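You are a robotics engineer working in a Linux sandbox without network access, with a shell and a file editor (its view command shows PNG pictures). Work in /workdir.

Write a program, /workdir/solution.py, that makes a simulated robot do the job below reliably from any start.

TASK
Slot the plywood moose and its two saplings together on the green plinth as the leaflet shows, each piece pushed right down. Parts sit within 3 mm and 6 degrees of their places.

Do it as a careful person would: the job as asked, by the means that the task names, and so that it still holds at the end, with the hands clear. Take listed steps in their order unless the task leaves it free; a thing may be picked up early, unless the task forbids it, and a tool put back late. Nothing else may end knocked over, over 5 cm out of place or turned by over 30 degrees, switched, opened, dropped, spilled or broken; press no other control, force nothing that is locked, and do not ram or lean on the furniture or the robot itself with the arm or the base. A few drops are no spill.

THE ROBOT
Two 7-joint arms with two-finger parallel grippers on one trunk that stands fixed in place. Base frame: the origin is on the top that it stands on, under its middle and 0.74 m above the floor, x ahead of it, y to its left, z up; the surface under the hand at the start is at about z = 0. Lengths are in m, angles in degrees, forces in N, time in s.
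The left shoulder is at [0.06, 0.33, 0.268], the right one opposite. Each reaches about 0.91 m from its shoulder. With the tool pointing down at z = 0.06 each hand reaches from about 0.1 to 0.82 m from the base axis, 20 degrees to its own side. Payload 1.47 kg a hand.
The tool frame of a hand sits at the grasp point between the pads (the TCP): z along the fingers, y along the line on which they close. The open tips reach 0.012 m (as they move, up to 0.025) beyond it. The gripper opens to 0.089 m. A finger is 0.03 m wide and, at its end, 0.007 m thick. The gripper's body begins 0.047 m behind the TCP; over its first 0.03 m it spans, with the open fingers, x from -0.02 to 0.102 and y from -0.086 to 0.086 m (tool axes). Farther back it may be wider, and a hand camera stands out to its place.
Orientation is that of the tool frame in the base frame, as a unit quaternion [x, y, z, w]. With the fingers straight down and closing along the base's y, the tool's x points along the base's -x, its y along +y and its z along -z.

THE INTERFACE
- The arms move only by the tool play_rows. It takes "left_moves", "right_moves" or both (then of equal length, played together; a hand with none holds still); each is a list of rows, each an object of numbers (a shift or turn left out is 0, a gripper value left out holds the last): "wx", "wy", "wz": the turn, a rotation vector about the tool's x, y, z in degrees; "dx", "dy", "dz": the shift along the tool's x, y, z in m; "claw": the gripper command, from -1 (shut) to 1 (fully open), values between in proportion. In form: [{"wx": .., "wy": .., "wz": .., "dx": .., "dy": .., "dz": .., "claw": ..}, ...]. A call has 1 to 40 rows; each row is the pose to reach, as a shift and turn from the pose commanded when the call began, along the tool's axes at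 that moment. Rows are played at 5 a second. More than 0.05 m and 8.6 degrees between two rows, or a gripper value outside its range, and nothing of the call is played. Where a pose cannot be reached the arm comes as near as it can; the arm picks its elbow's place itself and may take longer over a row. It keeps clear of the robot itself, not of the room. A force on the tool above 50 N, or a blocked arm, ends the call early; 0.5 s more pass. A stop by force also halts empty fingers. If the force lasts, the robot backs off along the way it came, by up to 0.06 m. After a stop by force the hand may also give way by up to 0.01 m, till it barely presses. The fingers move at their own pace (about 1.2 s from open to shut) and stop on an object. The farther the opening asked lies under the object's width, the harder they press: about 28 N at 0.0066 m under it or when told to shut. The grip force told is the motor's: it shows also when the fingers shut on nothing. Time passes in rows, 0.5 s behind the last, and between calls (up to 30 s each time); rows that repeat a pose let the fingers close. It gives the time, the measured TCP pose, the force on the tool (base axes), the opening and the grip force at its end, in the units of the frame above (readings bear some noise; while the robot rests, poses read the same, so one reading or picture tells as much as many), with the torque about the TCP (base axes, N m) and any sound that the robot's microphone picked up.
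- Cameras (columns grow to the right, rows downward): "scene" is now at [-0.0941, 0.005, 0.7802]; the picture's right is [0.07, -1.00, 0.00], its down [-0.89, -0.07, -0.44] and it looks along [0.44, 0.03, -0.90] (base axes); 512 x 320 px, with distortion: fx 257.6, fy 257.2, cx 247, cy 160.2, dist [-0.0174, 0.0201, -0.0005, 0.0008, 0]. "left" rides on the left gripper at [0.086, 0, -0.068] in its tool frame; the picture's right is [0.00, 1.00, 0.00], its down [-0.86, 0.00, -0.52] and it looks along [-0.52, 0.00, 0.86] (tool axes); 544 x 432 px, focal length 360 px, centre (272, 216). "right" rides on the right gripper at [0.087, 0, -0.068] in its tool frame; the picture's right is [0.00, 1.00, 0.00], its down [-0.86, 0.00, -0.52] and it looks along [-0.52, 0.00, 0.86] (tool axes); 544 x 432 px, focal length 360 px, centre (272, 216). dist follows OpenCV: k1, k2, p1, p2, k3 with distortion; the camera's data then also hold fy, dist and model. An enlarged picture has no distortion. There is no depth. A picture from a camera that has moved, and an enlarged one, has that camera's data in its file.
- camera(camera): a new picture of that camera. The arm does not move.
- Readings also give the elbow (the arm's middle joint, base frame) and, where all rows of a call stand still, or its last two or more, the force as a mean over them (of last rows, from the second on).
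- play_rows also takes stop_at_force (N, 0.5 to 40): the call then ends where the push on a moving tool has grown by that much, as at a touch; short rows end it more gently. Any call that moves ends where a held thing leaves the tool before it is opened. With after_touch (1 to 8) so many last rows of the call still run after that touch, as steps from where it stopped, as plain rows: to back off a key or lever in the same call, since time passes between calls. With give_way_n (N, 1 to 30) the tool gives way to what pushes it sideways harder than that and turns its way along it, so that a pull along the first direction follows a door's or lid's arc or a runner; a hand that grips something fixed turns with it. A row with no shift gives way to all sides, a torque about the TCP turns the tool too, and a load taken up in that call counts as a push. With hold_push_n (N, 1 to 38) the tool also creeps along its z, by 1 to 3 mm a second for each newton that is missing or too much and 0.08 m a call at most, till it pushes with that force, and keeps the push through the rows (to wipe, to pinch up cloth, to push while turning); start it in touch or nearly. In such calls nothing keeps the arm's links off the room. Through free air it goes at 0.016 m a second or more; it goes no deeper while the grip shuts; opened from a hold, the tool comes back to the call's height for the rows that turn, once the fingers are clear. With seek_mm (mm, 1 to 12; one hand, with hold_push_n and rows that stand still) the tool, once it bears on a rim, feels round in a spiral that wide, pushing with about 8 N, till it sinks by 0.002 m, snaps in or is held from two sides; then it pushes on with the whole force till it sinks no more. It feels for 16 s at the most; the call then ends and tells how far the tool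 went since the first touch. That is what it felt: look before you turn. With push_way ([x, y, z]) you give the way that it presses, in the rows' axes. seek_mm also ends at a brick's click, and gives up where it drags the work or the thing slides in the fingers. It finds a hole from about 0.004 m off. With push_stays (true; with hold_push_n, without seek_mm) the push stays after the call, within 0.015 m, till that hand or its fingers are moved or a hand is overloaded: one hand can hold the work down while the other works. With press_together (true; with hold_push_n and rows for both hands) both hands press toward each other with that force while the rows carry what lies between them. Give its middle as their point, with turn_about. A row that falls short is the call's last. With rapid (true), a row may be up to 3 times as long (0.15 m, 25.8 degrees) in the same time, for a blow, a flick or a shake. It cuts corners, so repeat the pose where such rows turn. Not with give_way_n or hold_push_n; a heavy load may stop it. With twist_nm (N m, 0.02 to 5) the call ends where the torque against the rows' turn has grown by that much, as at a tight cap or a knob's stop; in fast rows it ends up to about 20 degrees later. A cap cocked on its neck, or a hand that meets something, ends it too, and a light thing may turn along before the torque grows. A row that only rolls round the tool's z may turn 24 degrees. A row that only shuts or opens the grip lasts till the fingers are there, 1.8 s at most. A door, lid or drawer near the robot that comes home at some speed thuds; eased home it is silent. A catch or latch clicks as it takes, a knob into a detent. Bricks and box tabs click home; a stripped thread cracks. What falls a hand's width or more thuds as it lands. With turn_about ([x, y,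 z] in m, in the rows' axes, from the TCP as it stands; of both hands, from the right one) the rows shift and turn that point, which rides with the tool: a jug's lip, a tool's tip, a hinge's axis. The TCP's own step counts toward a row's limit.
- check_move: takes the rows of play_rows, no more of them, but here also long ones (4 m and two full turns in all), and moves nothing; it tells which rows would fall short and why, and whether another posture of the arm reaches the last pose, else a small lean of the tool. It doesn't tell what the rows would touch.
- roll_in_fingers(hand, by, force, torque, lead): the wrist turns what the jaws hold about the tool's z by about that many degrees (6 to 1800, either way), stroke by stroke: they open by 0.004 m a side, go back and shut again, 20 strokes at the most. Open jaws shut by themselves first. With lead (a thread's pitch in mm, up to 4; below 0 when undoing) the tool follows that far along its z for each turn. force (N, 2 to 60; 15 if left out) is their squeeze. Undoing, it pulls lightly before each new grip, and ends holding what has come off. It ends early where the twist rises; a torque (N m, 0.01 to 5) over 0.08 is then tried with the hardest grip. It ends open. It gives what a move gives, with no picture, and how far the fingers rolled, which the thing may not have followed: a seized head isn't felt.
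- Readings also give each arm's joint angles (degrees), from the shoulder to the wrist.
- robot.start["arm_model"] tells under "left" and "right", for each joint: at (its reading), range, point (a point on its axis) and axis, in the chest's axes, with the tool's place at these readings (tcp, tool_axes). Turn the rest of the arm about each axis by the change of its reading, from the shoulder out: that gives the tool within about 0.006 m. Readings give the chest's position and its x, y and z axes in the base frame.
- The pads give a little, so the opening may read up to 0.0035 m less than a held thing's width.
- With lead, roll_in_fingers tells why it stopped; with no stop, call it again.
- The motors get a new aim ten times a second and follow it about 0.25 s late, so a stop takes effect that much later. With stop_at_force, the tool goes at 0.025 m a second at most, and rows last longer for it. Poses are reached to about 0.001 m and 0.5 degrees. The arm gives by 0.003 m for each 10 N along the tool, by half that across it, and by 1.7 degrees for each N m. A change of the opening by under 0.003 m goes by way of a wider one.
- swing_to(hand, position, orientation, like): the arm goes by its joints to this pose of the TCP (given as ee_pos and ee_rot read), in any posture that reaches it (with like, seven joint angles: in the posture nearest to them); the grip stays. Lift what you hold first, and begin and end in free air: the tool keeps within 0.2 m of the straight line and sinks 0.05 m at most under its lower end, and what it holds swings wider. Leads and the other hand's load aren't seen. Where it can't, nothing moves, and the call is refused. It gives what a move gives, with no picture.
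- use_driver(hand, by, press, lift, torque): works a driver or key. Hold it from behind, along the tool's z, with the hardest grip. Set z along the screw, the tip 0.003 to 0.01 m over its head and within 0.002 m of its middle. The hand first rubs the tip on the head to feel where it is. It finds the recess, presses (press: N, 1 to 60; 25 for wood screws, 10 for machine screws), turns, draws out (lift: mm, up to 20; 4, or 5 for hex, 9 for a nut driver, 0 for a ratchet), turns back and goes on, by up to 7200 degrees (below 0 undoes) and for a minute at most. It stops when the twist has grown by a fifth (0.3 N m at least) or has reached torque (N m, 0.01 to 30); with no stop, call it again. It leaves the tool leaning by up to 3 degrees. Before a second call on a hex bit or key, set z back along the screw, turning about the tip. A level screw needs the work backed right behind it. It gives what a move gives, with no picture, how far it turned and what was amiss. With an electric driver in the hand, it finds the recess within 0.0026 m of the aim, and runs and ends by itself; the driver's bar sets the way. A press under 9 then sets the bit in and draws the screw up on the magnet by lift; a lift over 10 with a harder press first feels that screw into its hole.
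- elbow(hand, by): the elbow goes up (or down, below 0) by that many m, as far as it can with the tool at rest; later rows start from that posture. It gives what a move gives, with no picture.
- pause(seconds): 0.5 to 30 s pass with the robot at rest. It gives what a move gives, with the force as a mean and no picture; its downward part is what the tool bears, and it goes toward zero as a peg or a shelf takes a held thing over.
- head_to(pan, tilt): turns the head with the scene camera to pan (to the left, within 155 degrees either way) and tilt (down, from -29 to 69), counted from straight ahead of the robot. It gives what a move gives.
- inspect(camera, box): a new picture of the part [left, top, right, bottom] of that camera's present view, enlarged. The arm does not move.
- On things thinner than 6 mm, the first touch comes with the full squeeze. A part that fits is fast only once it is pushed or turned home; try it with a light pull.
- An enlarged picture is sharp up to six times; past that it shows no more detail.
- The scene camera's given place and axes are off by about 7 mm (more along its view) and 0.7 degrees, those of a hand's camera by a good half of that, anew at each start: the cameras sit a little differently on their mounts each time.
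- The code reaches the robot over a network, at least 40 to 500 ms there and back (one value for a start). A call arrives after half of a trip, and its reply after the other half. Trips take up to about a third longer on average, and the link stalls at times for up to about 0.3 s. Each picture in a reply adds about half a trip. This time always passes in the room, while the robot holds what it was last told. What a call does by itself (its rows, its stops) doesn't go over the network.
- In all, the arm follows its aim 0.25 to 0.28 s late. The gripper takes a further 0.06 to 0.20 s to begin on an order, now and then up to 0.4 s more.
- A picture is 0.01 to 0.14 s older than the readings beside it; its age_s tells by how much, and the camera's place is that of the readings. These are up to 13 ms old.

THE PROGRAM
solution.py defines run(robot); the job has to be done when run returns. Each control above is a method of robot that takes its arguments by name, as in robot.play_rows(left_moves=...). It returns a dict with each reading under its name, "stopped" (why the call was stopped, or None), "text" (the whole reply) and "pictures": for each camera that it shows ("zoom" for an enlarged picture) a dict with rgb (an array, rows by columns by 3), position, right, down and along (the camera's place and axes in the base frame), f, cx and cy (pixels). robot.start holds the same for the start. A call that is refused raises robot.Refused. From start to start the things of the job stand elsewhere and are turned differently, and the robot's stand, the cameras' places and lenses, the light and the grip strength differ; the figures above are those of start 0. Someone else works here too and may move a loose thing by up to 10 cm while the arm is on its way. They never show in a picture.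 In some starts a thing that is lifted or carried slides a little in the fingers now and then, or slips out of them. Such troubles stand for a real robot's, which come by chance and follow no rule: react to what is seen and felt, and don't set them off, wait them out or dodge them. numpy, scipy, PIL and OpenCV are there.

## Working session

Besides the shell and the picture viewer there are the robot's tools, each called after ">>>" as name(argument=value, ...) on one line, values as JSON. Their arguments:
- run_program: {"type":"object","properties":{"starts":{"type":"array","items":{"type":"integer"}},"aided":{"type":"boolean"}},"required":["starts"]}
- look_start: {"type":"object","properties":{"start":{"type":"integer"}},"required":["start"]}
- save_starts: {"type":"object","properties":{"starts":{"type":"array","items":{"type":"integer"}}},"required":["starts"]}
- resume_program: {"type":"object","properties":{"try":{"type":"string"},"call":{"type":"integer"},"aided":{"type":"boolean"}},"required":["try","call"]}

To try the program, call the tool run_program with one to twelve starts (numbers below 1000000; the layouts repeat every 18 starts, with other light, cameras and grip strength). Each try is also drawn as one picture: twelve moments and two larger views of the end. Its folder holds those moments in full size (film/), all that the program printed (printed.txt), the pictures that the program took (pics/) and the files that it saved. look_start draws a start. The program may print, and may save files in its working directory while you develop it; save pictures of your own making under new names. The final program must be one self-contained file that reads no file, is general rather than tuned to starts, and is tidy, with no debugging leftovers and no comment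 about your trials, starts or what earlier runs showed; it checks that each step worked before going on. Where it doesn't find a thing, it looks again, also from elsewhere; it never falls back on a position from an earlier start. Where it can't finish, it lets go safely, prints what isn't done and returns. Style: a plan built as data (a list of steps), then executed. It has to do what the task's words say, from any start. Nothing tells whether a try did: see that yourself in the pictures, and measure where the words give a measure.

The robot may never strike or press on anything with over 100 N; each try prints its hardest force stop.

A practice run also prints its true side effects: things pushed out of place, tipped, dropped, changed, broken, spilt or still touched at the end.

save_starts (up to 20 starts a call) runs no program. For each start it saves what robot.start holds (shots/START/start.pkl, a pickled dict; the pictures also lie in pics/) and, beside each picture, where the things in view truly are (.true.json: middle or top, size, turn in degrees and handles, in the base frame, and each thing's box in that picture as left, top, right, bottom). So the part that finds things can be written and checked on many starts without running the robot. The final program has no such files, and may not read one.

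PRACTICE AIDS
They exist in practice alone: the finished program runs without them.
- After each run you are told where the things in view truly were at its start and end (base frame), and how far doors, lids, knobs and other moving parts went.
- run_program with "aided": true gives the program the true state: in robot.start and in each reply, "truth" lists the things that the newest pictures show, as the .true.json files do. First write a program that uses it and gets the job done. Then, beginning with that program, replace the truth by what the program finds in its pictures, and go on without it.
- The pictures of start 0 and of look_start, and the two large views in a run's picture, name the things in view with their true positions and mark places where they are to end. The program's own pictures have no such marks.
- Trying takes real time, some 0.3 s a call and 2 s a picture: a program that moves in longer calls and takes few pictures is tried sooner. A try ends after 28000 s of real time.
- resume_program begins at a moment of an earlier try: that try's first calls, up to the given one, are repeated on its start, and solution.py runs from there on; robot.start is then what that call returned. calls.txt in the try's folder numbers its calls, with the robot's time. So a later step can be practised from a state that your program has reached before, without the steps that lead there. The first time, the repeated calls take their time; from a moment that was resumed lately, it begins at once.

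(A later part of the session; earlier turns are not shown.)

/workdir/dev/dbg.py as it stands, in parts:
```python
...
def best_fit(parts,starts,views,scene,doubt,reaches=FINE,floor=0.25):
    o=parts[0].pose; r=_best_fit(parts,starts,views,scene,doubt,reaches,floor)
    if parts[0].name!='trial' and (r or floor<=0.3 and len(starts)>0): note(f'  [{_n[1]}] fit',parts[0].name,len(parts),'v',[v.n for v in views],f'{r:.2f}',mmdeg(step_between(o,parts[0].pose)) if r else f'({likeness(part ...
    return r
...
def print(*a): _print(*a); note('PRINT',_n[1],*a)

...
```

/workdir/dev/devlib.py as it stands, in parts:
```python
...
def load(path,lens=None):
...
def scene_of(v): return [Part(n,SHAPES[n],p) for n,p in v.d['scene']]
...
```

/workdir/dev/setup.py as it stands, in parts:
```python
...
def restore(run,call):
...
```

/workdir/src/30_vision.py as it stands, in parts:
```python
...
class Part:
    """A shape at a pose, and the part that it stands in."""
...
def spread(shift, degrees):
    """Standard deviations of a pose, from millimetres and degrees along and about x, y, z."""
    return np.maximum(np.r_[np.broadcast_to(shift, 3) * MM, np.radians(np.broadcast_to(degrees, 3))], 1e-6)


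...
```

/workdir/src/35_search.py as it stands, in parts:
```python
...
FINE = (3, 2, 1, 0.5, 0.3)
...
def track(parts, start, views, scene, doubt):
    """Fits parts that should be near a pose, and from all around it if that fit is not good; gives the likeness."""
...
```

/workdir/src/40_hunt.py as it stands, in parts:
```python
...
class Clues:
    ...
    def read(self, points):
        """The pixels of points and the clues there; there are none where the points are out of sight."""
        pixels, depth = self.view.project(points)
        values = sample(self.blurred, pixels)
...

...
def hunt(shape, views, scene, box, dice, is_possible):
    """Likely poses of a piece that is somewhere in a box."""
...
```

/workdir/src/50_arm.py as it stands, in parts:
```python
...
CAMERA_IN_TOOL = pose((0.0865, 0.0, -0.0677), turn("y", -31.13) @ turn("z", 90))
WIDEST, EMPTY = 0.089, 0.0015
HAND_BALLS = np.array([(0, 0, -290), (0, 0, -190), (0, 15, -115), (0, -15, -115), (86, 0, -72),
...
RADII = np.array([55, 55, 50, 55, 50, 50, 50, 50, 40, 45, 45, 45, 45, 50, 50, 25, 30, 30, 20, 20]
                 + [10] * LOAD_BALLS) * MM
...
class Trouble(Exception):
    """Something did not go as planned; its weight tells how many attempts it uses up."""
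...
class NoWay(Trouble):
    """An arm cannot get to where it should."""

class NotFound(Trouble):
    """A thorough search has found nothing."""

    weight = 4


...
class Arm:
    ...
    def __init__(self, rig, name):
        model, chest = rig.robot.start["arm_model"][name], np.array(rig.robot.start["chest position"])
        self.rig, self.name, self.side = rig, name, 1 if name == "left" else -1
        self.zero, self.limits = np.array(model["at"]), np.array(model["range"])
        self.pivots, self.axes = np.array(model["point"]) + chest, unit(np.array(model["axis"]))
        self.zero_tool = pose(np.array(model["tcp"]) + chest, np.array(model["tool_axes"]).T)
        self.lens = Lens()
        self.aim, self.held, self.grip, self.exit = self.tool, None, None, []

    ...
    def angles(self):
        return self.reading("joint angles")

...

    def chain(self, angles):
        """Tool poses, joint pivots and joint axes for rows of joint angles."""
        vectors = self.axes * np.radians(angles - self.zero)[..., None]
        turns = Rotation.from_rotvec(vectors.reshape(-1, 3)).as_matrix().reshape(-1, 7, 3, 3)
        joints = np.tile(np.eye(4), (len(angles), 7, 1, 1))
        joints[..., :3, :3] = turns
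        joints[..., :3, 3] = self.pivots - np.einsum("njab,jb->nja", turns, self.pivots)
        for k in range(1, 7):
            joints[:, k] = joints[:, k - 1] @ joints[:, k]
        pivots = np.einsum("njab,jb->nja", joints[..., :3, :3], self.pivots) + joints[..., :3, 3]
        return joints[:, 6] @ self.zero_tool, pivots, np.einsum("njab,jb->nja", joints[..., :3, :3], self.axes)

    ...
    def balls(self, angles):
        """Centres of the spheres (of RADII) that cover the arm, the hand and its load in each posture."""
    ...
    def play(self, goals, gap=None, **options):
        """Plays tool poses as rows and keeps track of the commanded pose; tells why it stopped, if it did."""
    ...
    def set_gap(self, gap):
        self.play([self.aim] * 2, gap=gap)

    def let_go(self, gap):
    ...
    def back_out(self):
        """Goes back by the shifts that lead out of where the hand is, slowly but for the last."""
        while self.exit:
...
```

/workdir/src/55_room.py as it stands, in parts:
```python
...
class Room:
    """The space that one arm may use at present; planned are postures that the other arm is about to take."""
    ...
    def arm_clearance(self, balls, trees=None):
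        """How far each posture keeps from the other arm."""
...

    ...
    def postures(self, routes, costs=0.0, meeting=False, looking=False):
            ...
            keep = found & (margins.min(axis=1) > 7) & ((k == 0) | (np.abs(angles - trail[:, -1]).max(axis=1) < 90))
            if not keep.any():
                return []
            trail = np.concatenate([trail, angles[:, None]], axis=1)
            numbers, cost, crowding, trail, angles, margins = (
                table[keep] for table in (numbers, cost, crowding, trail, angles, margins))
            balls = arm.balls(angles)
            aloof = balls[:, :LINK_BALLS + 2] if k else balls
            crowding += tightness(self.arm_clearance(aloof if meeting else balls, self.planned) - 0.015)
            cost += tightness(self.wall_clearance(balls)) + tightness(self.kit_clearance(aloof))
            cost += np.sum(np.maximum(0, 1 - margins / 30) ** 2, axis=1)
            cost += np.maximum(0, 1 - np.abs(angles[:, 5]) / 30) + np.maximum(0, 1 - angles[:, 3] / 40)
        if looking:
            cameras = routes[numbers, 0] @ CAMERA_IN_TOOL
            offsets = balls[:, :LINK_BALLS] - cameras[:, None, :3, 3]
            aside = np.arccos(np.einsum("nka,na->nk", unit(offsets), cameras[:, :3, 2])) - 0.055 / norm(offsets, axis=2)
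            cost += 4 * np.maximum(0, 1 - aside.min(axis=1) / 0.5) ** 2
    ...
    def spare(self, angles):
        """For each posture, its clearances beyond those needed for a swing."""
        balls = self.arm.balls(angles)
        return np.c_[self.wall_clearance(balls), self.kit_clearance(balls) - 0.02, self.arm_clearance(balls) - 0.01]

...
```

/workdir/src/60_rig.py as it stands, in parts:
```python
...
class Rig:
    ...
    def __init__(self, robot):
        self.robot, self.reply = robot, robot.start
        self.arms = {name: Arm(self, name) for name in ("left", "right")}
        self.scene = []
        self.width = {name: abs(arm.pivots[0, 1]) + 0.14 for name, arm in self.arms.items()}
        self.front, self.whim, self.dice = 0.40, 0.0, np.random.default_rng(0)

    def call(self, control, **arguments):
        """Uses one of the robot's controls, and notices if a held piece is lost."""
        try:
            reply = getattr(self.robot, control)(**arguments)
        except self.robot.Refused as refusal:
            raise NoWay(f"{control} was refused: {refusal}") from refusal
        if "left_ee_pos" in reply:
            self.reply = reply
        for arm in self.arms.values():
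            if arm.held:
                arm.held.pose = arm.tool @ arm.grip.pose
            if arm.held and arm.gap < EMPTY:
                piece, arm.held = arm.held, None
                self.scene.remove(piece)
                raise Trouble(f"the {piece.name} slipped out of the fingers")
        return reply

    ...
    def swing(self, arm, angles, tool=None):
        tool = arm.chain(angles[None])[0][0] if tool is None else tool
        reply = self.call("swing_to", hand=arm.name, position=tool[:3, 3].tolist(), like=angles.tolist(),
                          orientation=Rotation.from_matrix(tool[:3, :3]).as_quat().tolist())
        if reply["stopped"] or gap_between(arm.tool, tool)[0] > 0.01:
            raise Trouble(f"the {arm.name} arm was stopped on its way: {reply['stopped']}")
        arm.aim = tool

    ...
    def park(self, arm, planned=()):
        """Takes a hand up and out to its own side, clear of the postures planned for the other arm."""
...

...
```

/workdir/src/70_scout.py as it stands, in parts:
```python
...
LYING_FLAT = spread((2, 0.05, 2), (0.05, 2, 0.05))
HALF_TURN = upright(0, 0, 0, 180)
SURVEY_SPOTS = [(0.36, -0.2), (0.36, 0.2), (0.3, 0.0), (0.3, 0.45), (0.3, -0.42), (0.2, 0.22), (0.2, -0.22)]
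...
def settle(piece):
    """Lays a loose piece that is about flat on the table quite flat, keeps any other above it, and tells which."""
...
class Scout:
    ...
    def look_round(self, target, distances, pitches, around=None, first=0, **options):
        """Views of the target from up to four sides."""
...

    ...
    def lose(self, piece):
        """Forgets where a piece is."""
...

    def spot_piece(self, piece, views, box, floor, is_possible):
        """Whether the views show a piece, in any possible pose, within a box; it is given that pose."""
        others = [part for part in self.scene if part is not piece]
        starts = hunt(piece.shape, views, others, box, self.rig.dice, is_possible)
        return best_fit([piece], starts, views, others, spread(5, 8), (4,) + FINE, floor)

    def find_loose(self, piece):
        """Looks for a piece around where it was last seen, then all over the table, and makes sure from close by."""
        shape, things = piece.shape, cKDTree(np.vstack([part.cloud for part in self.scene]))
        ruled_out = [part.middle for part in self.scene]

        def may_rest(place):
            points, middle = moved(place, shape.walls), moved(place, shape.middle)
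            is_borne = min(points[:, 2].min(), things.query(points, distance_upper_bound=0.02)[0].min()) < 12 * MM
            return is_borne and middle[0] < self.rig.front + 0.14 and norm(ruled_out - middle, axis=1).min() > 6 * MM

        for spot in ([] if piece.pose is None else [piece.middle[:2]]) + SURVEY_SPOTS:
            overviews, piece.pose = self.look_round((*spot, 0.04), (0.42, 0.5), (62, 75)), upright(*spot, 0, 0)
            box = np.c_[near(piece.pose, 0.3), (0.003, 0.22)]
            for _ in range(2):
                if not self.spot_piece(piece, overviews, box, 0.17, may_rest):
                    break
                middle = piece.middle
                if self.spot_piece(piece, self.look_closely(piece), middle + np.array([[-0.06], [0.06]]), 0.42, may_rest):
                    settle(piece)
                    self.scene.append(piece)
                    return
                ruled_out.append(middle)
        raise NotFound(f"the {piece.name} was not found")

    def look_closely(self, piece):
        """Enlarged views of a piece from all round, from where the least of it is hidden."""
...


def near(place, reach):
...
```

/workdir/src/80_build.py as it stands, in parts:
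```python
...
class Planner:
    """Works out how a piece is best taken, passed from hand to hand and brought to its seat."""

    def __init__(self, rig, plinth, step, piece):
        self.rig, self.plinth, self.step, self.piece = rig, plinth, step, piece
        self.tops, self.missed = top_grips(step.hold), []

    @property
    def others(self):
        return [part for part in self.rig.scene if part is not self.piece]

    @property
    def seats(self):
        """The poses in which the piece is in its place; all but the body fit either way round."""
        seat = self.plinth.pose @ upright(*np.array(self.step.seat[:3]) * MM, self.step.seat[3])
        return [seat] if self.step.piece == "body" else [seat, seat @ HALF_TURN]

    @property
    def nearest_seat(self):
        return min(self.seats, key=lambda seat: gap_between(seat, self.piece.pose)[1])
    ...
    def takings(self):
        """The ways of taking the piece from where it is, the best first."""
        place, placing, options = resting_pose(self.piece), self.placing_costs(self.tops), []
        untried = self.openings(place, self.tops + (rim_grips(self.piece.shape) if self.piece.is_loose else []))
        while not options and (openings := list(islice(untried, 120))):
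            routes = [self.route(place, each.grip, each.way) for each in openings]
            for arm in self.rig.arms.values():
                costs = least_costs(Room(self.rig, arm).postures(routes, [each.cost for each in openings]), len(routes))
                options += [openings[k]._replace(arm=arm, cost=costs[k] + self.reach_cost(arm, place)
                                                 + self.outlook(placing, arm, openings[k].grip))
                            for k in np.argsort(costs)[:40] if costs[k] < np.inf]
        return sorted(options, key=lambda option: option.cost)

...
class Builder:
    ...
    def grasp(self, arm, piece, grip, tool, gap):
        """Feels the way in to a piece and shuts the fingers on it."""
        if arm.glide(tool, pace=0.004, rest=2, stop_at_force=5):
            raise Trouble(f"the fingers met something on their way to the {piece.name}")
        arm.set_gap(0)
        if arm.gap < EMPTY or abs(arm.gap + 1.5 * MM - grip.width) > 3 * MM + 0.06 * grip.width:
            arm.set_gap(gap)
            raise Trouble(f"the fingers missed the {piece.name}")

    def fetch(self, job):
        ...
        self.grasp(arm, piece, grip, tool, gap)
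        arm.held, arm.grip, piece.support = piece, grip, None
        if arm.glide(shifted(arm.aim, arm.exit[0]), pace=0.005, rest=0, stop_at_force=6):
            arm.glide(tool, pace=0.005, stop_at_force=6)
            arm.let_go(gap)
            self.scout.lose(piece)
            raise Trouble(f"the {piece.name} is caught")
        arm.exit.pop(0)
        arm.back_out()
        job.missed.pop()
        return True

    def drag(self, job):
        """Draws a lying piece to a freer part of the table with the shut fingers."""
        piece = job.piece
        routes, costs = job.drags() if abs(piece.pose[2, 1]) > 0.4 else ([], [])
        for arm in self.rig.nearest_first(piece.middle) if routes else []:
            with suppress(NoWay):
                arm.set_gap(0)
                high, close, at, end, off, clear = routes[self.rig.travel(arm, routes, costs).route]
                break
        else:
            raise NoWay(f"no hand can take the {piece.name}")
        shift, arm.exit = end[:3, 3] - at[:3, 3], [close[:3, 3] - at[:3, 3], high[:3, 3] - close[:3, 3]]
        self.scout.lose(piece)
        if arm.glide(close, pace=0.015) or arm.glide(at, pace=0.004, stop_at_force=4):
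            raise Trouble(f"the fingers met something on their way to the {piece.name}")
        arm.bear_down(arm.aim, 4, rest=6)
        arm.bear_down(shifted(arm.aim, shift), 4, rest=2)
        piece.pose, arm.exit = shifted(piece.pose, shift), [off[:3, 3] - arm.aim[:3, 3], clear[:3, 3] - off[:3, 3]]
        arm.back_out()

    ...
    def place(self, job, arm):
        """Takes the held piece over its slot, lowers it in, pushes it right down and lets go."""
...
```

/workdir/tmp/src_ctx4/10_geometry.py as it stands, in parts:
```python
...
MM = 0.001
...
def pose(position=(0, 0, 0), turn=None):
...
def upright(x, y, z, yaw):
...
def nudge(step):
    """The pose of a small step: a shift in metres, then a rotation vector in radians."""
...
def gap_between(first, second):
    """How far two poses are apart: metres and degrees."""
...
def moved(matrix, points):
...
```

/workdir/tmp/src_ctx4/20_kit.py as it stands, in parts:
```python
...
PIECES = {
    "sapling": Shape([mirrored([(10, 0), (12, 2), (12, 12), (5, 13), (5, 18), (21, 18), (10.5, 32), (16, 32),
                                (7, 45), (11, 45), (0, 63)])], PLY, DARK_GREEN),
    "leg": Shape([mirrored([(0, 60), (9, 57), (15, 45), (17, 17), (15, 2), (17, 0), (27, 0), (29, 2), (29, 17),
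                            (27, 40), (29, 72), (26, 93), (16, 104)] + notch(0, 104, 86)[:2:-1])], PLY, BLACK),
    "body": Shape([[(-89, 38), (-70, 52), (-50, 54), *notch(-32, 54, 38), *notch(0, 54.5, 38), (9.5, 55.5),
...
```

View /workdir/tmp/a.png

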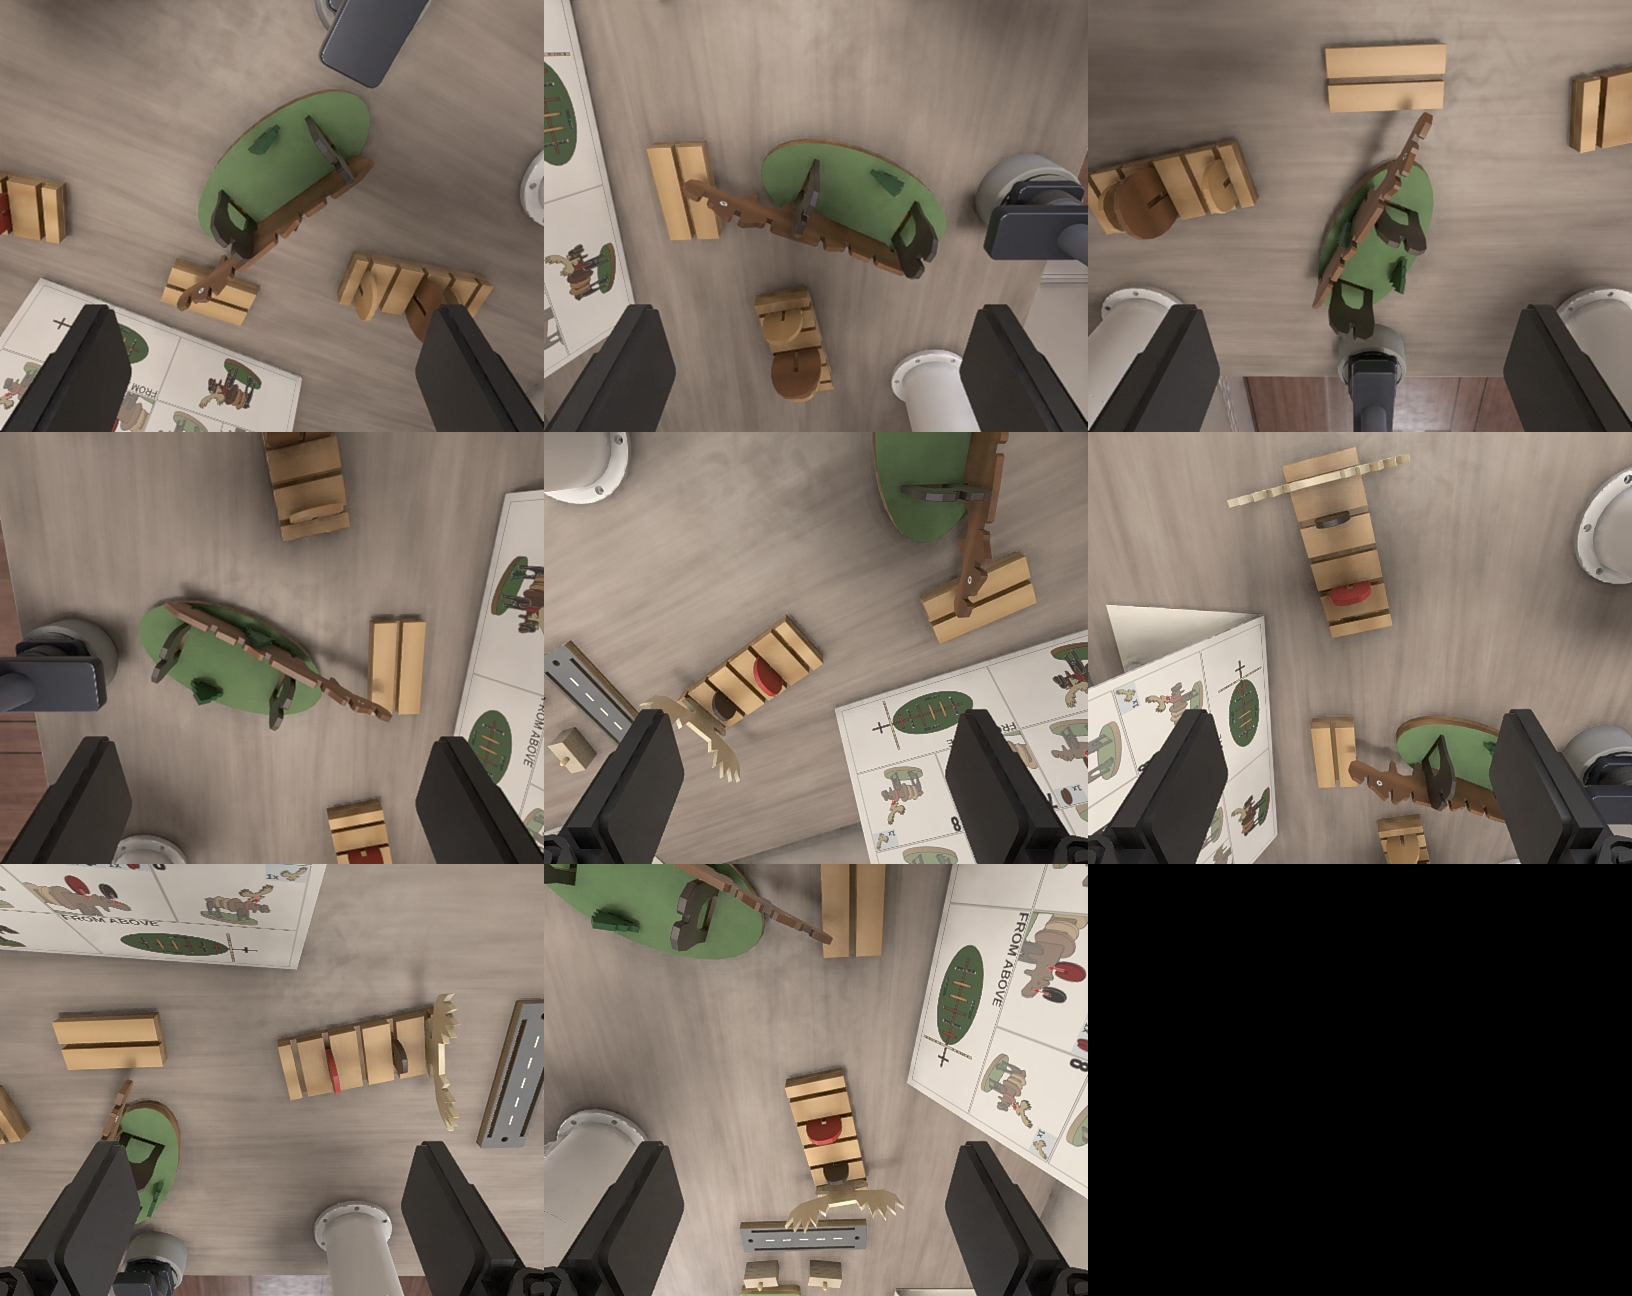

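```bash
cd /workdir; cat > tmp/t2.py <<'E'
import sys,time; sys.path.insert(0,'/workdir/dev')
from devlib import *
run='/workdir/runs/019_start17'
def V(*ns):
    vs=[load(f'{run}/v{n:03d}.pkl') for n in ns]
    for v in vs: v.lens.cast=v.d['cast']
    return vs
for n in range(75,99): 
    d=pickle.load(open(f'{run}/v{n:03d}.pkl','rb')); print(n,d['call'],end='; ')
print()
vs=V(87,88,89,90); sc=scene_of(vs[0]); p=Part('body',PIECES['body'],np.eye(4))
p.pose=upright(0.36,-0.2,0,0)@nudge(np.r_[np.array([-157.9,234.7,29.6])*MM,np.radians([2.7,5.8,-20.8])])
for ns in ((87,88,89,90),(75,76,77,78),(95,96,97,98),(91,92,93,94)):
    vs=V(*ns); r=best_fit([p],[p.pose],vs,sc,spread(5,8),(4,)+FINE,0.1); print(ns,r,p.middle,p.pose[:3,1])
true=p.pose; pickle.dump(true,open('/workdir/tmp/true17.pkl','wb'))
things=cKDTree(np.vstack([q.cloud for q in sc]))
def ok(pl):
    pts=moved(pl,p.shape.walls); return min(pts[:,2].min(),things.query(pts)[0].min())<.012
for ns,box in (((75,76,77,78),np.c_[near(upright(.245,.02,0,0),.3),(0.003,.22)]),((95,96,97,98),p.middle+np.array([[-.06],[.06]]))):
  vs=V(*ns)
  for seed in range(3):
    t=time.time(); st=hunt(p.shape,vs,sc,box,np.random.default_rng(seed),ok)
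    print(ns,[ (round(gap_between(true,s)[0]*1000),round(gap_between(true,s)[1])) for s in st][:12],time.time()-t)
E
OMP_NUM_THREADS=1 python3 tmp/t2.py
```

```text
75 236; 76 239; 77 242; 78 245; 79 248; 80 251; 81 254; 82 257; 83 260; 84 263; 85 266; 86 269; 87 272; 88 275; 89 278; 90 281; 91 284; 92 287; 93 292; 94 295; 95 298; 96 301; 97 306; 98 309; 
(87, 88, 89, 90) 0.30038390351027955 [0.243 0.02  0.06 ] [0.388 0.922 0.016]
(75, 76, 77, 78) 0.2648362170173414 [0.245 0.02  0.06 ] [0.395 0.919 0.007]
(95, 96, 97, 98) 0.17837647939595774 [0.246 0.019 0.059] [ 0.401  0.916 -0.005]
(91, 92, 93, 94) 0.2411867668220719 [0.247 0.018 0.059] [ 0.414  0.91  -0.002]
(75, 76, 77, 78) [(59, 168), (13, 15), (66, 166), (67, 166), (136, 177), (112, 179), (123, 177), (22, 16), (61, 150), (34, 15), (25, 14), (95, 179)] 11.33013129234314
(75, 76, 77, 78) [(98, 180), (56, 173), (105, 175), (105, 169), (31, 20), (34, 14), (10, 17), (59, 175), (24, 15), (21, 17), (62, 168), (100, 177)] 10.481659173965454
(75, 76, 77, 78) [(17, 14), (62, 167), (6, 4), (29, 15), (25, 6), (62, 178), (5, 3), (56, 174), (88, 169), (89, 169), (3, 4), (7, 6)] 10.852916717529297
(95, 96, 97, 98) [(5, 5), (10, 3), (109, 177), (14, 13), (132, 180), (15, 21), (59, 172), (7, 11), (142, 178), (10, 19)] 4.7299416065216064
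(95, 96, 97, 98) [(9, 9), (111, 177), (7, 21), (8, 23), (130, 171), (111, 172), (59, 180), (123, 178), (60, 178), (12, 29)] 3.7780230045318604
(95, 96, 97, 98) [(3, 5), (17, 178), (37, 11), (50, 177), (114, 170), (50, 176), (93, 172), (12, 16), (64, 175), (59, 163)] 4.157205820083618
```

```bash
cd /workdir; sed -i 's|^for ns in ((87,88,89,90),(75|p.pose=p.pose@nudge(np.r_[np.array([9.7,5.1,-6.9])*MM,np.radians([-1.3,-6.2,-5.6])])\n&|' tmp/t2.py; OMP_NUM_THREADS=1 python3 tmp/t2.py | tail -10
```

```text
(87, 88, 89, 90) 0.6882014472057703 [0.248 0.019 0.059] [0.445 0.896 0.001]
(75, 76, 77, 78) 0.6299517333517797 [0.247 0.018 0.059] [ 0.445  0.896 -0.001]
(95, 96, 97, 98) 0.6807558867393397 [0.247 0.018 0.059] [ 0.445  0.895 -0.003]
(91, 92, 93, 94) 0.6644004479787239 [0.248 0.018 0.059] [ 0.445  0.895 -0.002]
(75, 76, 77, 78) [(61, 168), (11, 14), (68, 166), (69, 166), (136, 175), (113, 179), (122, 178), (24, 16), (63, 150), (33, 15), (26, 13), (93, 179)] 10.36928653717041
(75, 76, 77, 78) [(97, 177), (58, 173), (105, 174), (104, 167), (34, 21), (34, 15), (9, 18), (61, 175), (26, 16), (21, 16), (64, 168), (100, 180)] 11.777451992034912
(75, 76, 77, 78) [(17, 15), (64, 167), (6, 3), (27, 14), (24, 5), (61, 180), (5, 5), (57, 174), (88, 168), (89, 167), (2, 2), (8, 6)] 13.023482322692871
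(95, 96, 97, 98) [(2, 4), (122, 177), (118, 179), (127, 180), (68, 169), (84, 178), (19, 9), (131, 180), (19, 22), (142, 179)] 4.202613353729248
(95, 96, 97, 98) [(91, 179), (131, 177), (115, 179), (15, 21), (17, 21), (113, 178), (54, 160), (64, 179), (127, 180), (71, 179)] 3.843006134033203
(95, 96, 97, 98) [(94, 175), (12, 13), (26, 21), (61, 171), (114, 168), (117, 177), (39, 15), (33, 179), (64, 160), (60, 167)] 3.6585469245910645
```

```bash
cd /workdir; grep -n -B14 -A6 'is caught' runs/019_start3/log.txt | cut -c1-230; echo ------; grep -n -B12 -A12 'finds no clear' runs/019_start3/log.txt | cut -c1-200; echo -----; tail -22 runs/019_start10/log.txt | cut -c1-220
```

```text
356-  [419] t=839/1126 swing right [ 0.35  -0.252  0.147] [  20.  -33.   -1.  163.  -10.   44. -130.] off 1.0 
357-  [422] t=845/1133 swing right [ 0.412 -0.35   0.147] [ -8. -15.   1. 147.  12.  50.  74.] off 1.0 
358-  [425] t=848/1137 swing right [ 0.442 -0.281  0.16 ] [  6. -15.   2. 146.  -0.  43.   8.] off 2.0 
359-  [428] t=852/1141 swing right [ 0.412 -0.213  0.147] [ 20. -10.   3. 141. -10.  52. -61.] off 3.0 
360-  [430] fit shoulder rib 1 v [131, 132, 133, 134] 0.79 [  0.    2.2  -0.2   0.5  -0.8 179.8]
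361-  found [ 0.412 -0.282  0.003] normal [0. 0. 1.] [[0.412, -0.282, 0.003]]
362-FETCH shoulder rib [430] t=853
363-  [432] t=876/1183 swing right [ 0.41  -0.283  0.152] [ 14.  -5.   2. 135. -14.  66. -35.] off 2.0 
364-  [433] fit shoulder rib 1 v [135] 0.88 [ 0.  -0.  -0.   0.   0.2  0. ]
365-  [435] fit shoulder rib 1 v [136] 0.83 [-0.1 -0.  -0.2  0.  -0.   0. ]
366-  grasp right w78 c5.3 top=False tips=[-4.748  3.33  49.089] z=[-0.17 -0.94  0.3 ] toolz [-0.18 -0.29 -0.94] open 89
367-    shut to 75.2 [-2.2  1.5  6.6]
368-  gap 75.2 [ 0.5 -0.1 -4.4 -0.5  0.3 -0.1] [-2.2  1.5  6.6]
369-  [439] stopped play_rows stopped in row 2 (right hand): the force on the tool passed its limit at 50 N (the readings are from after the stop); the commanded pose is now the measured one
370:PRINT 440 shoulder rib: the shoulder rib is caught
371-FIND shoulder rib 442
372-  [443] t=895/1204 swing right [ 0.311 -0.229  0.339] [  22.  -39.   -1.  132.    2.   89. -134.] off 2.0 
373-  [446] t=901/1211 swing right [ 0.415 -0.392  0.339] [-10. -23.   2. 122.  -2.  81.  82.] off 2.0 
374-  [449] t=904/1215 swing right [ 0.53  -0.277  0.339] [  5.  -4.   2. 104.  -0.  77.   6.] off 2.0 
375-  [452] t=908/1219 swing right [ 0.415 -0.163  0.339] [ 23. -18.   1. 117.   3.  79. -67.] off 1.0 
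376-  [454] fit shoulder rib 1 v [137, 138, 139, 140] 0.52 [  42.3   13.1    5.4  -13.9 -122.   119.6]
------
541-  [675] fit muzzle 1 v [207, 208] 0.80 [ 0.7  0.2  1.2  0.5 -0.1  0.4]
542-FETCH antlers [675] t=1424
543-  [677] t=1429/2016 swing right [ 0.293 -0.36   0.193] [-30. -52.  20. 161.  17.  70. -14.] off 0.0 
544-  [678] fit rack 2 v [209] 0.80 [-0.3 -0.2  0.5 -0.   0.  -0. ]
545-  [678] fit antlers 1 v [209] 0.88 [-0.1  0.   0.1 -0.   0.   0.1]
546-  [680] fit rack 2 v [210] 0.76 [-0.   0.1 -0.2 -0.  -0.   0. ]
547-  [680] fit antlers 1 v [210] 0.82 [-0.2  0.1  0.   0.1  0.1  0.1]
548-  grasp right w6 c0.0 top=True tips=[ 0.  0. 38.] z=[-0. -0. -1.] toolz [ 0.  0. -1.] open 21
549-    shut to 5.9 [ 0.   0.2 -1. ]
550-  gap 5.8999999999999995 [-0.6 -0.5 -0.5  0.1 -0.1 -0. ] [ 0.   0.2 -1. ]
551-TESTFAKEMOVE plinth [ 0.227 -0.011 -0.   ] [ 0.021 -0.054  0.   ]
552-PLACE antlers [684] t=1441
553:PRINT 684 antlers: the right arm finds no clear way
554-HAND_OVER antlers [684] t=1441
555-  [685] t=1446/2042 swing left [0.267 0.405 0.42 ] [-62. -51.  19. 121.  15. 108. -96.] off 3.0 
556-  [686] t=1450/2049 swing right [0.3  0.   0.32] [ 19. -46.  20. 157.  85.  46. 121.] off 1.0 
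557-  [688] t=1454/2054 swing left [0.32  0.148 0.29 ] [ -16.   -4.   15.  128.   47.  108. -107.] off 1.0 
558-  [689] t=1455/2056 swing left [0.365 0.15  0.288] [ -11.   14.    0.  133.   68.  119. -118.] off 0.0 
559-  [691] fit antlers 1 v [211, 212] 0.82 [ 1.   0.1 -0.1 -0.  -0.7  0.2]
560-  [694] fit antlers 1 v [213, 214] 0.81 [-0.4  0.3 -0.1  0.2  0.3  0.1]
561-  grasp left w6 c1.6 top=False tips=[19.917  0.    25.652] z=[-0.34  0.    0.94] toolz [-0.37 -0.9   0.21] open 20
562-    shut to 5.8 [-1.2  0.3 -0.1]
563-  gap 5.8 [ 0.2 -0.6 -0.1 -0.2 -0.4 -0.1] [-1.2  0.3 -0.1]
564-  [698] ELBOW right [ 19. -46.  20. 157.  85.  46. 122.] [ 16. -60.   7. 160.  68.  60. 130.]
565-HAND_OVER antlers [698] t=1466
-----
  [485] fit sapling 1 v [159, 160, 161, 162] 0.55 [-0.   0.5 -0.2  0.1 -0.5  0.4]
  CHECK leg [-0.3 -0.4 -0.  -0.2  0.1 -0.7]
  [485] fit leg 1 v [159, 160, 161, 162] 0.54 [-0.3 -0.4 -0.  -0.2  0.1 -0.7]
  CHECK leg [-0.2 -0.2  0.7  0.5 -0.1 -0.2]
  [485] fit leg 1 v [159, 160, 161, 162] 0.51 [-0.2 -0.2  0.7  0.5 -0.1 -0.2]
  CHECK body [-0.   0.4 -0.2  0.4  0.1  0.3]
  [485] fit body 1 v [159, 160, 161, 162] 0.42 [-0.   0.4 -0.2  0.4  0.1  0.3]
  CHECK belly rib [-0.  -0.3  0.3  0.4  0.1 -1.1]
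  [485] fit belly rib 1 v [159, 160, 161, 162] 0.68 [-0.  -0.3  0.3  0.4  0.1 -1.1]
  CHECK belly rib [-0.2 -0.1  0.2  0.5 -0.  -1.3]
  [485] fit belly rib 1 v [159, 160, 161, 162] 0.64 [-0.2 -0.1  0.2  0.5 -0.  -1.3]
  CHECK shoulder rib [-0.2 -0.2  0.1 -0.   0.2 -0.3]
  [485] fit shoulder rib 1 v [159, 160, 161, 162] 0.56 [-0.2 -0.2  0.1 -0.   0.2 -0.3]
  CHECK scarf [ 0.   0.4 -0.3  0.1 -0.3 -1.3]
  [485] fit scarf 1 v [159, 160, 161, 162] 0.56 [ 0.   0.4 -0.3  0.1 -0.3 -1.3]
  CHECK muzzle [ 0.9 -0.5 -0.  -0.6 -0.9 -1.3]
  [485] fit muzzle 1 v [159, 160, 161, 162] 0.47 [ 0.9 -0.5 -0.  -0.6 -0.9 -1.3]
  CHECK antlers [-0.3  0.  -0.4  0.5 -0.2  0.1]
  [485] fit antlers 1 v [159, 160, 161, 162] 0.44 [-0.3  0.  -0.4  0.5 -0.2  0.1]
  [486] t=914/1303 swing left [0.252 0.17  0.616] [ 14. -57.  20. 144.  34.  74. 132.] off 39.0 stopped (left hand): the arm was blocked (arm near the other arm); the commanded pose is now the measured one
  [487] t=917/1306 swing right [ 0.379 -0.446  0.56 ] [-20.  -9.  -0.  68.   0. 121. -70.] off 0.0 
PRINT 487 All pieces are in place.
```

```bash
cd /workdir; grep ' swing ' runs/019_start10/log.txt | tail -7 | cut -c1-200; grep -l 'near the other arm' runs/*/log.txt | while read f; do echo $f; grep 'near the other' $f | cut -c1-160; done; ls runs/019_start10/state* | tail -2; tail -5 runs/019_start10/calls.txt | cut -c1-400
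```

```text
  [473] t=880/1245 swing right [ 0.16  -0.094  0.235] [ 13. -40.  42. 139.  22.  90. -69.] off 1.0 
  [474] t=883/1248 swing right [ 0.11  -0.064  0.295] [  25.  -70.   39.  144.   30.   86. -153.] off 4.0 
  [477] t=890/1256 swing right [ 0.225 -0.203  0.252] [  3. -74.   1. 166.  30.  84.  97.] off 1.0 
  [480] t=894/1261 swing right [ 0.428 -0.036  0.252] [30. 19.  0. 89. 16. 96. 34.] off 0.0 
  [483] t=897/1265 swing right [0.337 0.142 0.252] [ 55.  53.  13.  34.  -9. 123.   4.] off 7.0 
  [486] t=914/1303 swing left [0.252 0.17  0.616] [ 14. -57.  20. 144.  34.  74. 132.] off 39.0 stopped (left hand): the arm was blocked (arm near the other arm); the commanded pose is now the measure
  [487] t=917/1306 swing right [ 0.379 -0.446  0.56 ] [-20.  -9.  -0.  68.   0. 121. -70.] off 0.0 
runs/019_start10/log.txt
  [486] t=914/1303 swing left [0.252 0.17  0.616] [ 14. -57.  20. 144.  34.  74. 132.] off 39.0 stopped (left hand): the arm was blocked (arm near the other arm
runs/019_start10/state454.pkl
runs/019_start10/state472.pkl
483 897.4 s swing_to
484 898.4 s pause
485 898.5 s inspect
486 914.2 s swing_to
487 916.7 s swing_to
```

```bash
cd /workdir; cat > tmp/t3.py <<'E'
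import sys; sys.path.insert(0,'/workdir/dev')
from setup import *
b=restore('019_start10',472); L,R=b.rig.arms['left'],b.rig.arms['right']
b.rig.reply['right_joint angles']=[55,53,13,34,-9,123,4]
print(L.angles)
room=Room(b.rig,L); stop=np.array([14,-57,20,144,34,74,132.])
def closest(a):
    A,B=L.balls(a[None])[0],R.balls(R.angles[None])[0]
    d=norm(A[:,None]-B[None],axis=2)-RADII[:,None]-RADII[None]; i,j=np.unravel_index(d.argmin(),d.shape); return round(d.min()*1000),i,j,A[i].round(2),B[j].round(2)
for u in np.linspace(0,1.6,9): print(round(u,1),closest(L.angles+u*(stop-L.angles)),L.chain((L.angles+u*(stop-L.angles))[None])[0][0][:3,3])
print(R.balls(R.angles[None])[0][:13])
E
python3 tmp/t3.py; grep ' swing left' runs/019_start10/log.txt | tail -3; ls runs/019_start10/film
```

```text
[ 14.7 -56.5  20.5 144.7  34.3  73.5 132.5]
0.0 (22, np.int64(13), np.int64(7), array([0.24, 0.12, 0.45]), array([0.28, 0.02, 0.49])) [0.242 0.074 0.34 ]
0.2 (22, np.int64(13), np.int64(7), array([0.24, 0.12, 0.45]), array([0.28, 0.02, 0.49])) [0.242 0.075 0.341]
0.4 (22, np.int64(13), np.int64(7), array([0.24, 0.12, 0.45]), array([0.28, 0.02, 0.49])) [0.243 0.075 0.343]
0.6 (22, np.int64(13), np.int64(7), array([0.24, 0.13, 0.45]), array([0.28, 0.02, 0.49])) [0.243 0.076 0.345]
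0.8 (22, np.int64(13), np.int64(7), array([0.24, 0.13, 0.45]), array([0.28, 0.02, 0.49])) [0.244 0.077 0.346]
1.0 (22, np.int64(13), np.int64(7), array([0.24, 0.13, 0.45]), array([0.28, 0.02, 0.49])) [0.244 0.077 0.348]
1.2 (22, np.int64(13), np.int64(7), array([0.24, 0.13, 0.45]), array([0.28, 0.02, 0.49])) [0.245 0.078 0.349]
1.4 (22, np.int64(13), np.int64(7), array([0.24, 0.13, 0.46]), array([0.28, 0.02, 0.49])) [0.246 0.079 0.351]
1.6 (23, np.int64(13), np.int64(7), array([0.24, 0.13, 0.46]), array([0.28, 0.02, 0.49])) [0.246 0.079 0.352]
[[-0.01  -0.281  0.268]
 [ 0.053 -0.218  0.334]
 [ 0.151 -0.199  0.388]
 [ 0.202 -0.106  0.403]
 [ 0.268 -0.14   0.39 ]
 [ 0.285 -0.106  0.471]
 [ 0.241 -0.062  0.484]
 [ 0.283  0.018  0.489]
 [ 0.383  0.078  0.494]
 [ 0.429  0.155  0.5  ]
 [ 0.371  0.185  0.501]
 [ 0.412  0.263  0.502]
 [ 0.387  0.22   0.415]]
  [429] t=813/1125 swing left [0.246 0.094 0.363] [  6. -59.  20. 141.  36.  81. 127.] off 0.0 
  [456] t=852/1189 swing left [0.242 0.074 0.34 ] [ 15. -56.  21. 145.  34.  73. 132.] off 1.0 
  [486] t=914/1303 swing left [0.252 0.17  0.616] [ 14. -57.  20. 144.  34.  74. 132.] off 39.0 stopped (left hand): the arm was blocked (arm near the other arm); the commanded pose is now the measured one
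00_0s.png
01_26s.png
02_78s.png
03_109s.png
04_141s.png
05_201s.png
06_270s.png
07_385s.png
08_504s.png
09_625s.png
10_857s.png
11_917s.png
```

```bash
cd /workdir; rm -rf tmp/src_ctx5; cp -r src tmp/src_ctx5; python3 - <<'E'
import re
def sub(f,a,b,n=1):
    s=open(f).read(); assert s.count(a)>=1,(f,a); assert n is None or s.count(a)==n,(f,a,s.count(a)); open(f,'w').write(s.replace(a,b))
f='src/70_scout.py'
sub(f,'''        others = [part for part in self.scene if part is not piece]
        starts = hunt(piece.shape, views, others, box, self.rig.dice, is_possible)
        return best_fit([piece], starts, views, others, spread(5, 8), (4,) + FINE, floor)
''','''        trial, others = Part(piece.name, piece.shape, piece.pose), [part for part in self.scene if part is not piece]
        starts = [piece.pose] * bool(is_possible(piece.pose)) + hunt(piece.shape, views, others, box, self.rig.dice, is_possible)
        is_seen = (best_fit([trial], starts, views, others, ANYHOW, (4,) + FINE, 0.1)
                   and track([trial], trial.pose, views, others, ANYHOW) > floor and is_possible(trial.pose))
        if is_seen:
            piece.pose = trial.pose
        return is_seen
''')
sub(f,'''HALF_TURN = upright''','''ANYHOW = spread(5, 8)
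HALF_TURN = upright''')
sub(f,'''        ruled_out = [part.middle for part in self.scene]

        def may_rest(place):
            points, middle = moved(place, shape.walls), moved(place, shape.middle)
            is_borne = min(points[:, 2].min(), things.query(points, distance_upper_bound=0.02)[0].min()) < 12 * MM
            return is_borne and middle[0] < self.rig.front + 0.14 and norm(ruled_out - middle, axis=1).min() > 6 * MM
''','''        ruled_out, rig = [(part.middle, part.pose[:3, 1]) for part in self.scene], self.rig

        def may_rest(place):
            points, middle = moved(place, shape.walls), moved(place, shape.middle)
            return (min(points[:, 2].min(), things.query(points, distance_upper_bound=0.02)[0].min()) < 12 * MM
                    and middle[0] < rig.front + 0.14 and -rig.width["right"] < middle[1] < rig.width["left"]
                    and not any(norm(spot - middle) < 6 * MM and abs(normal @ place[:3, 1]) > 0.99 for spot, normal in ruled_out))
''')
sub(f,'''            overviews, piece.pose = self.look_round((*spot, 0.04), (0.42, 0.5), (62, 75)), upright(*spot, 0, 0)
''','''            overviews, piece.pose = self.look_round((*spot, 0.04), (0.42, 0.5), (62, 75)), upright(*spot, 1, 0)
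''')
sub(f,'''                middle = piece.middle
                if self.spot_piece(piece, self.look_closely(piece), middle + np.array([[-0.06], [0.06]]), 0.42, may_rest):
                    settle(piece)
                    self.scene.append(piece)
                    return
                ruled_out.append(middle)
''','''                views = self.look_closely(piece)
                if len(views) > 1 and self.spot_piece(piece, views, piece.middle + [[-0.06], [0.06]], 0.42, may_rest):
                    settle(piece)
                    self.scene.append(piece)
                    return
                ruled_out.append((piece.middle, piece.pose[:3, 1]))
''')
f='src/50_arm.py'
sub(f,"WIDEST, EMPTY = 0.089, 0.0015","WIDEST, SQUEEZE = 0.089, 0.012")
sub(f,"self.aim, self.held, self.grip, self.exit = self.tool, None, None, []","self.aim, self.asked_gap, self.held, self.grip, self.exit = self.tool, WIDEST, None, None, []")
sub(f,'''    def chain(self, angles):''','''    @property
    def is_empty(self):
        return self.gap < self.asked_gap + 1.5 * MM

    def chain(self, angles):''')
sub(f,'''        self.play([self.aim] * 2, gap=gap)
''','''        self.asked_gap = gap
        self.play([self.aim] * 2, gap=gap)
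''')
f='src/60_rig.py'
sub(f,"if arm.held and arm.gap < EMPTY:","if arm.held and arm.is_empty:")
sub(f,"        self.scene = []\n","        self.scene, self.in_the_way = [], None\n")
sub(f,'''            arm.back_out()

    def other''','''            arm.back_out()
        arm, self.in_the_way = self.in_the_way, None
        if arm:
            self.park(arm)

    def other''')
sub(f,'''            raise Trouble(f"the {arm.name} arm was stopped''','''            self.in_the_way = self.other(arm)
            raise Trouble(f"the {arm.name} arm was stopped''')
f='src/55_room.py'
sub(f,"self.planned) - 0.015)","self.planned) - 0.025)")
sub(f,"self.arm_clearance(balls) - 0.01]","self.arm_clearance(balls) - 0.02]")
f='src/80_build.py'
sub(f,'''        arm.set_gap(0)
        if arm.gap < EMPTY or abs''','''        arm.set_gap(max(0, grip.width - SQUEEZE))
        if arm.is_empty or abs''')
sub(f,'''        else:
            raise NoWay(f"no hand can take the {piece.name}")
''','''        else:
            if piece.is_loose:
                self.scout.lose(piece)
            raise OutOfReach(f"no hand can take the {piece.name}")
''')
sub(f,'''        for arm in self.rig.arms.values():
            with suppress(Trouble):
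                self.rig.park(arm)
''','''        parked = set()
        for arm in list(self.rig.arms.values()) * 2:
            with suppress(Trouble):
                if arm not in parked and self.rig.park(arm):
                    parked.add(arm)
''')
f='src/50_arm.py'
sub(f,'''class NotFound(Trouble):''','''class OutOfReach(Trouble):
    """A piece is where no hand can take it."""

    weight = 2


class NotFound(Trouble):''')
E
grep -n 'EMPTY' src/*.py dev/*.py; cat dev/mock.py; grep -h -B3 'gap ' runs/017_start1/log.txt | grep -E 'grasp|shut' | head; python3 - <<'E'
import glob,pickle
for f in sorted(glob.glob('/workdir/runs/019_start1[05]/state*.pkl'))[:40]:
    d=pickle.load(open(f,'rb'))['reply']; print(d['left_finger_gap'],d['right_finger_gap'],end=' | ')
E
```

```text
import pickle, numpy as np
from scipy.spatial.transform import Rotation
class Mock:
    """Kinematics-only stand-in for the robot."""
    class Refused(Exception): pass
    def __init__(s,n):
        s.start=pickle.load(open(f'/workdir/shots/{n}/start.pkl','rb')); s.state=dict(s.start); s.rig=None; s.calls=0; s.swings=0; s.log=[]; s.width=0.006
    def _set(s,hand,tool,like):
        arm=s.rig.arms[hand]; a,f=arm.solve(tool[None],np.array([like],float))
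        if not f[0] or (a[0]<arm.limits[:,0]).any() or (a[0]>arm.limits[:,1]).any(): s.log.append(('UNREACHED',hand,a[0].round(),tool[:3,3].round(3)))
        s.state=dict(s.state); s.state[hand+'_joint angles']=a[0]; s.state[hand+'_ee_pos']=tool[:3,3]; s.state[hand+'_ee_rot']=Rotation.from_matrix(tool[:3,:3]).as_quat()
    def _reply(s,**k): s.calls+=1; return dict(s.state,stopped=None,text='',**k)
    def swing_to(s,hand,position,orientation,like):
        T=np.eye(4); T[:3,3]=position; T[:3,:3]=Rotation.from_quat(orientation).as_matrix(); s._set(hand,T,like); s.swings+=1; return s._reply()
    def play_rows(s,left_moves=None,right_moves=None,**o):
        for hand,rows in (('left',left_moves),('right',right_moves)):
            if rows:
                arm=s.rig.arms[hand]; T0=arm.aim
                for r in rows[3::4]+rows[-1:]:
                    D=np.eye(4); D[:3,3]=[r[k] for k in('dx','dy','dz')]; D[:3,:3]=Rotation.from_rotvec([r[k] for k in('wx','wy','wz')],degrees=True).as_matrix()
                    s._set(hand,T0@D,s.state[hand+'_joint angles'])
                if 'claw' in r: s.state[hand+'_finger_gap']=s.width if r['claw']==-1 else (r['claw']+1)/2*.089
        return s._reply()
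    def pause(s,**k): return s._reply()
    def camera(s,camera,**k):
        r=s._reply(); r['pictures']={camera:s.start['pictures'][camera]}; return r
    inspect=camera
  grasp right w6 c0.0 top=True tips=[ 0.  0. 39.] z=[-0. -0. -1.] toolz [ 0.  0. -1.] open 20
  grasp left w6 c1.4 top=False tips=[-0.395  0.     8.766] z=[0.64 0.   0.77] toolz [-0.08  0.48 -0.87] open 13
  grasp right w6 c0.0 top=True tips=[ 0.  0. 39.] z=[-0. -0. -1.] toolz [ 0.04  0.79 -0.61] open 20
  grasp right w6 c0.0 top=True tips=[ 0.  0. 39.] z=[-0. -0. -1.] toolz [ 0.  0. -1.] open 20
  grasp left w6 c1.2 top=True tips=[ 0.  0. 78.] z=[ 0.21 -0.   -0.98] toolz [-0.2  -0.07 -0.98] open 38
  grasp left w6 c1.2 top=True tips=[ 0.  0. 78.] z=[ 0.21 -0.   -0.98] toolz [-0.2  -0.07 -0.98] open 37
  grasp left w6 c0.0 top=True tips=[32.  0. 40.] z=[-0. -0. -1.] toolz [ 0.  0. -1.] open 22
  grasp left w6 c1.2 top=True tips=[-0.  0. 57.] z=[ 0.21 -0.   -0.98] toolz [-0.2  -0.07 -0.98] open 20
  grasp left w6 c1.2 top=True tips=[-0.  0. 57.] z=[ 0.21 -0.   -0.98] toolz [-0.2  -0.07 -0.98] open 20
  grasp left w6 c2.4 top=True tips=[ 0.  0. 57.] z=[-0.41 -0.   -0.91] toolz [-0.35 -0.12 -0.93] open 20
0.089 0.0888 | 0.089 0.0889 | 0.089 0.006 | 0.089 0.0139 | 0.089 0.0058 | 0.089 0.0142 | 0.0061 0.0142 | 0.014 0.089 | 0.0057 0.089 | 0.014 0.089 | 0.0061 0.089 | 0.0142 0.089 | 0.0 0.089 | 0.0889 0.089 | 0.0889 0.0062 | 0.0889 0.014 | 0.0062 0.014 | 0.014 0.0885 | 0.006 0.0885 | 0.0138 0.0885 | 0.0138 0.0061 | 0.0884 0.0061 | 0.0884 0.014 | 0.0884 0.0059 | 0.0884 0.0 | 0.0884 0.0887 | 0.0061 0.0887 | 0.0158 0.006 | 0.0887 0.014 | 0.0887 0.0063 | 0.0887 0.014 | 0.0889 0.0888 | 0.0889 0.0058 | 0.0889 0.0001 | 0.0889 0.0886 | 0.0363 0.0886 | 0.0459 0.006 | 0.0887 0.014 | 0.0887 0.0062 | 0.0887 0.0141 | 
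```

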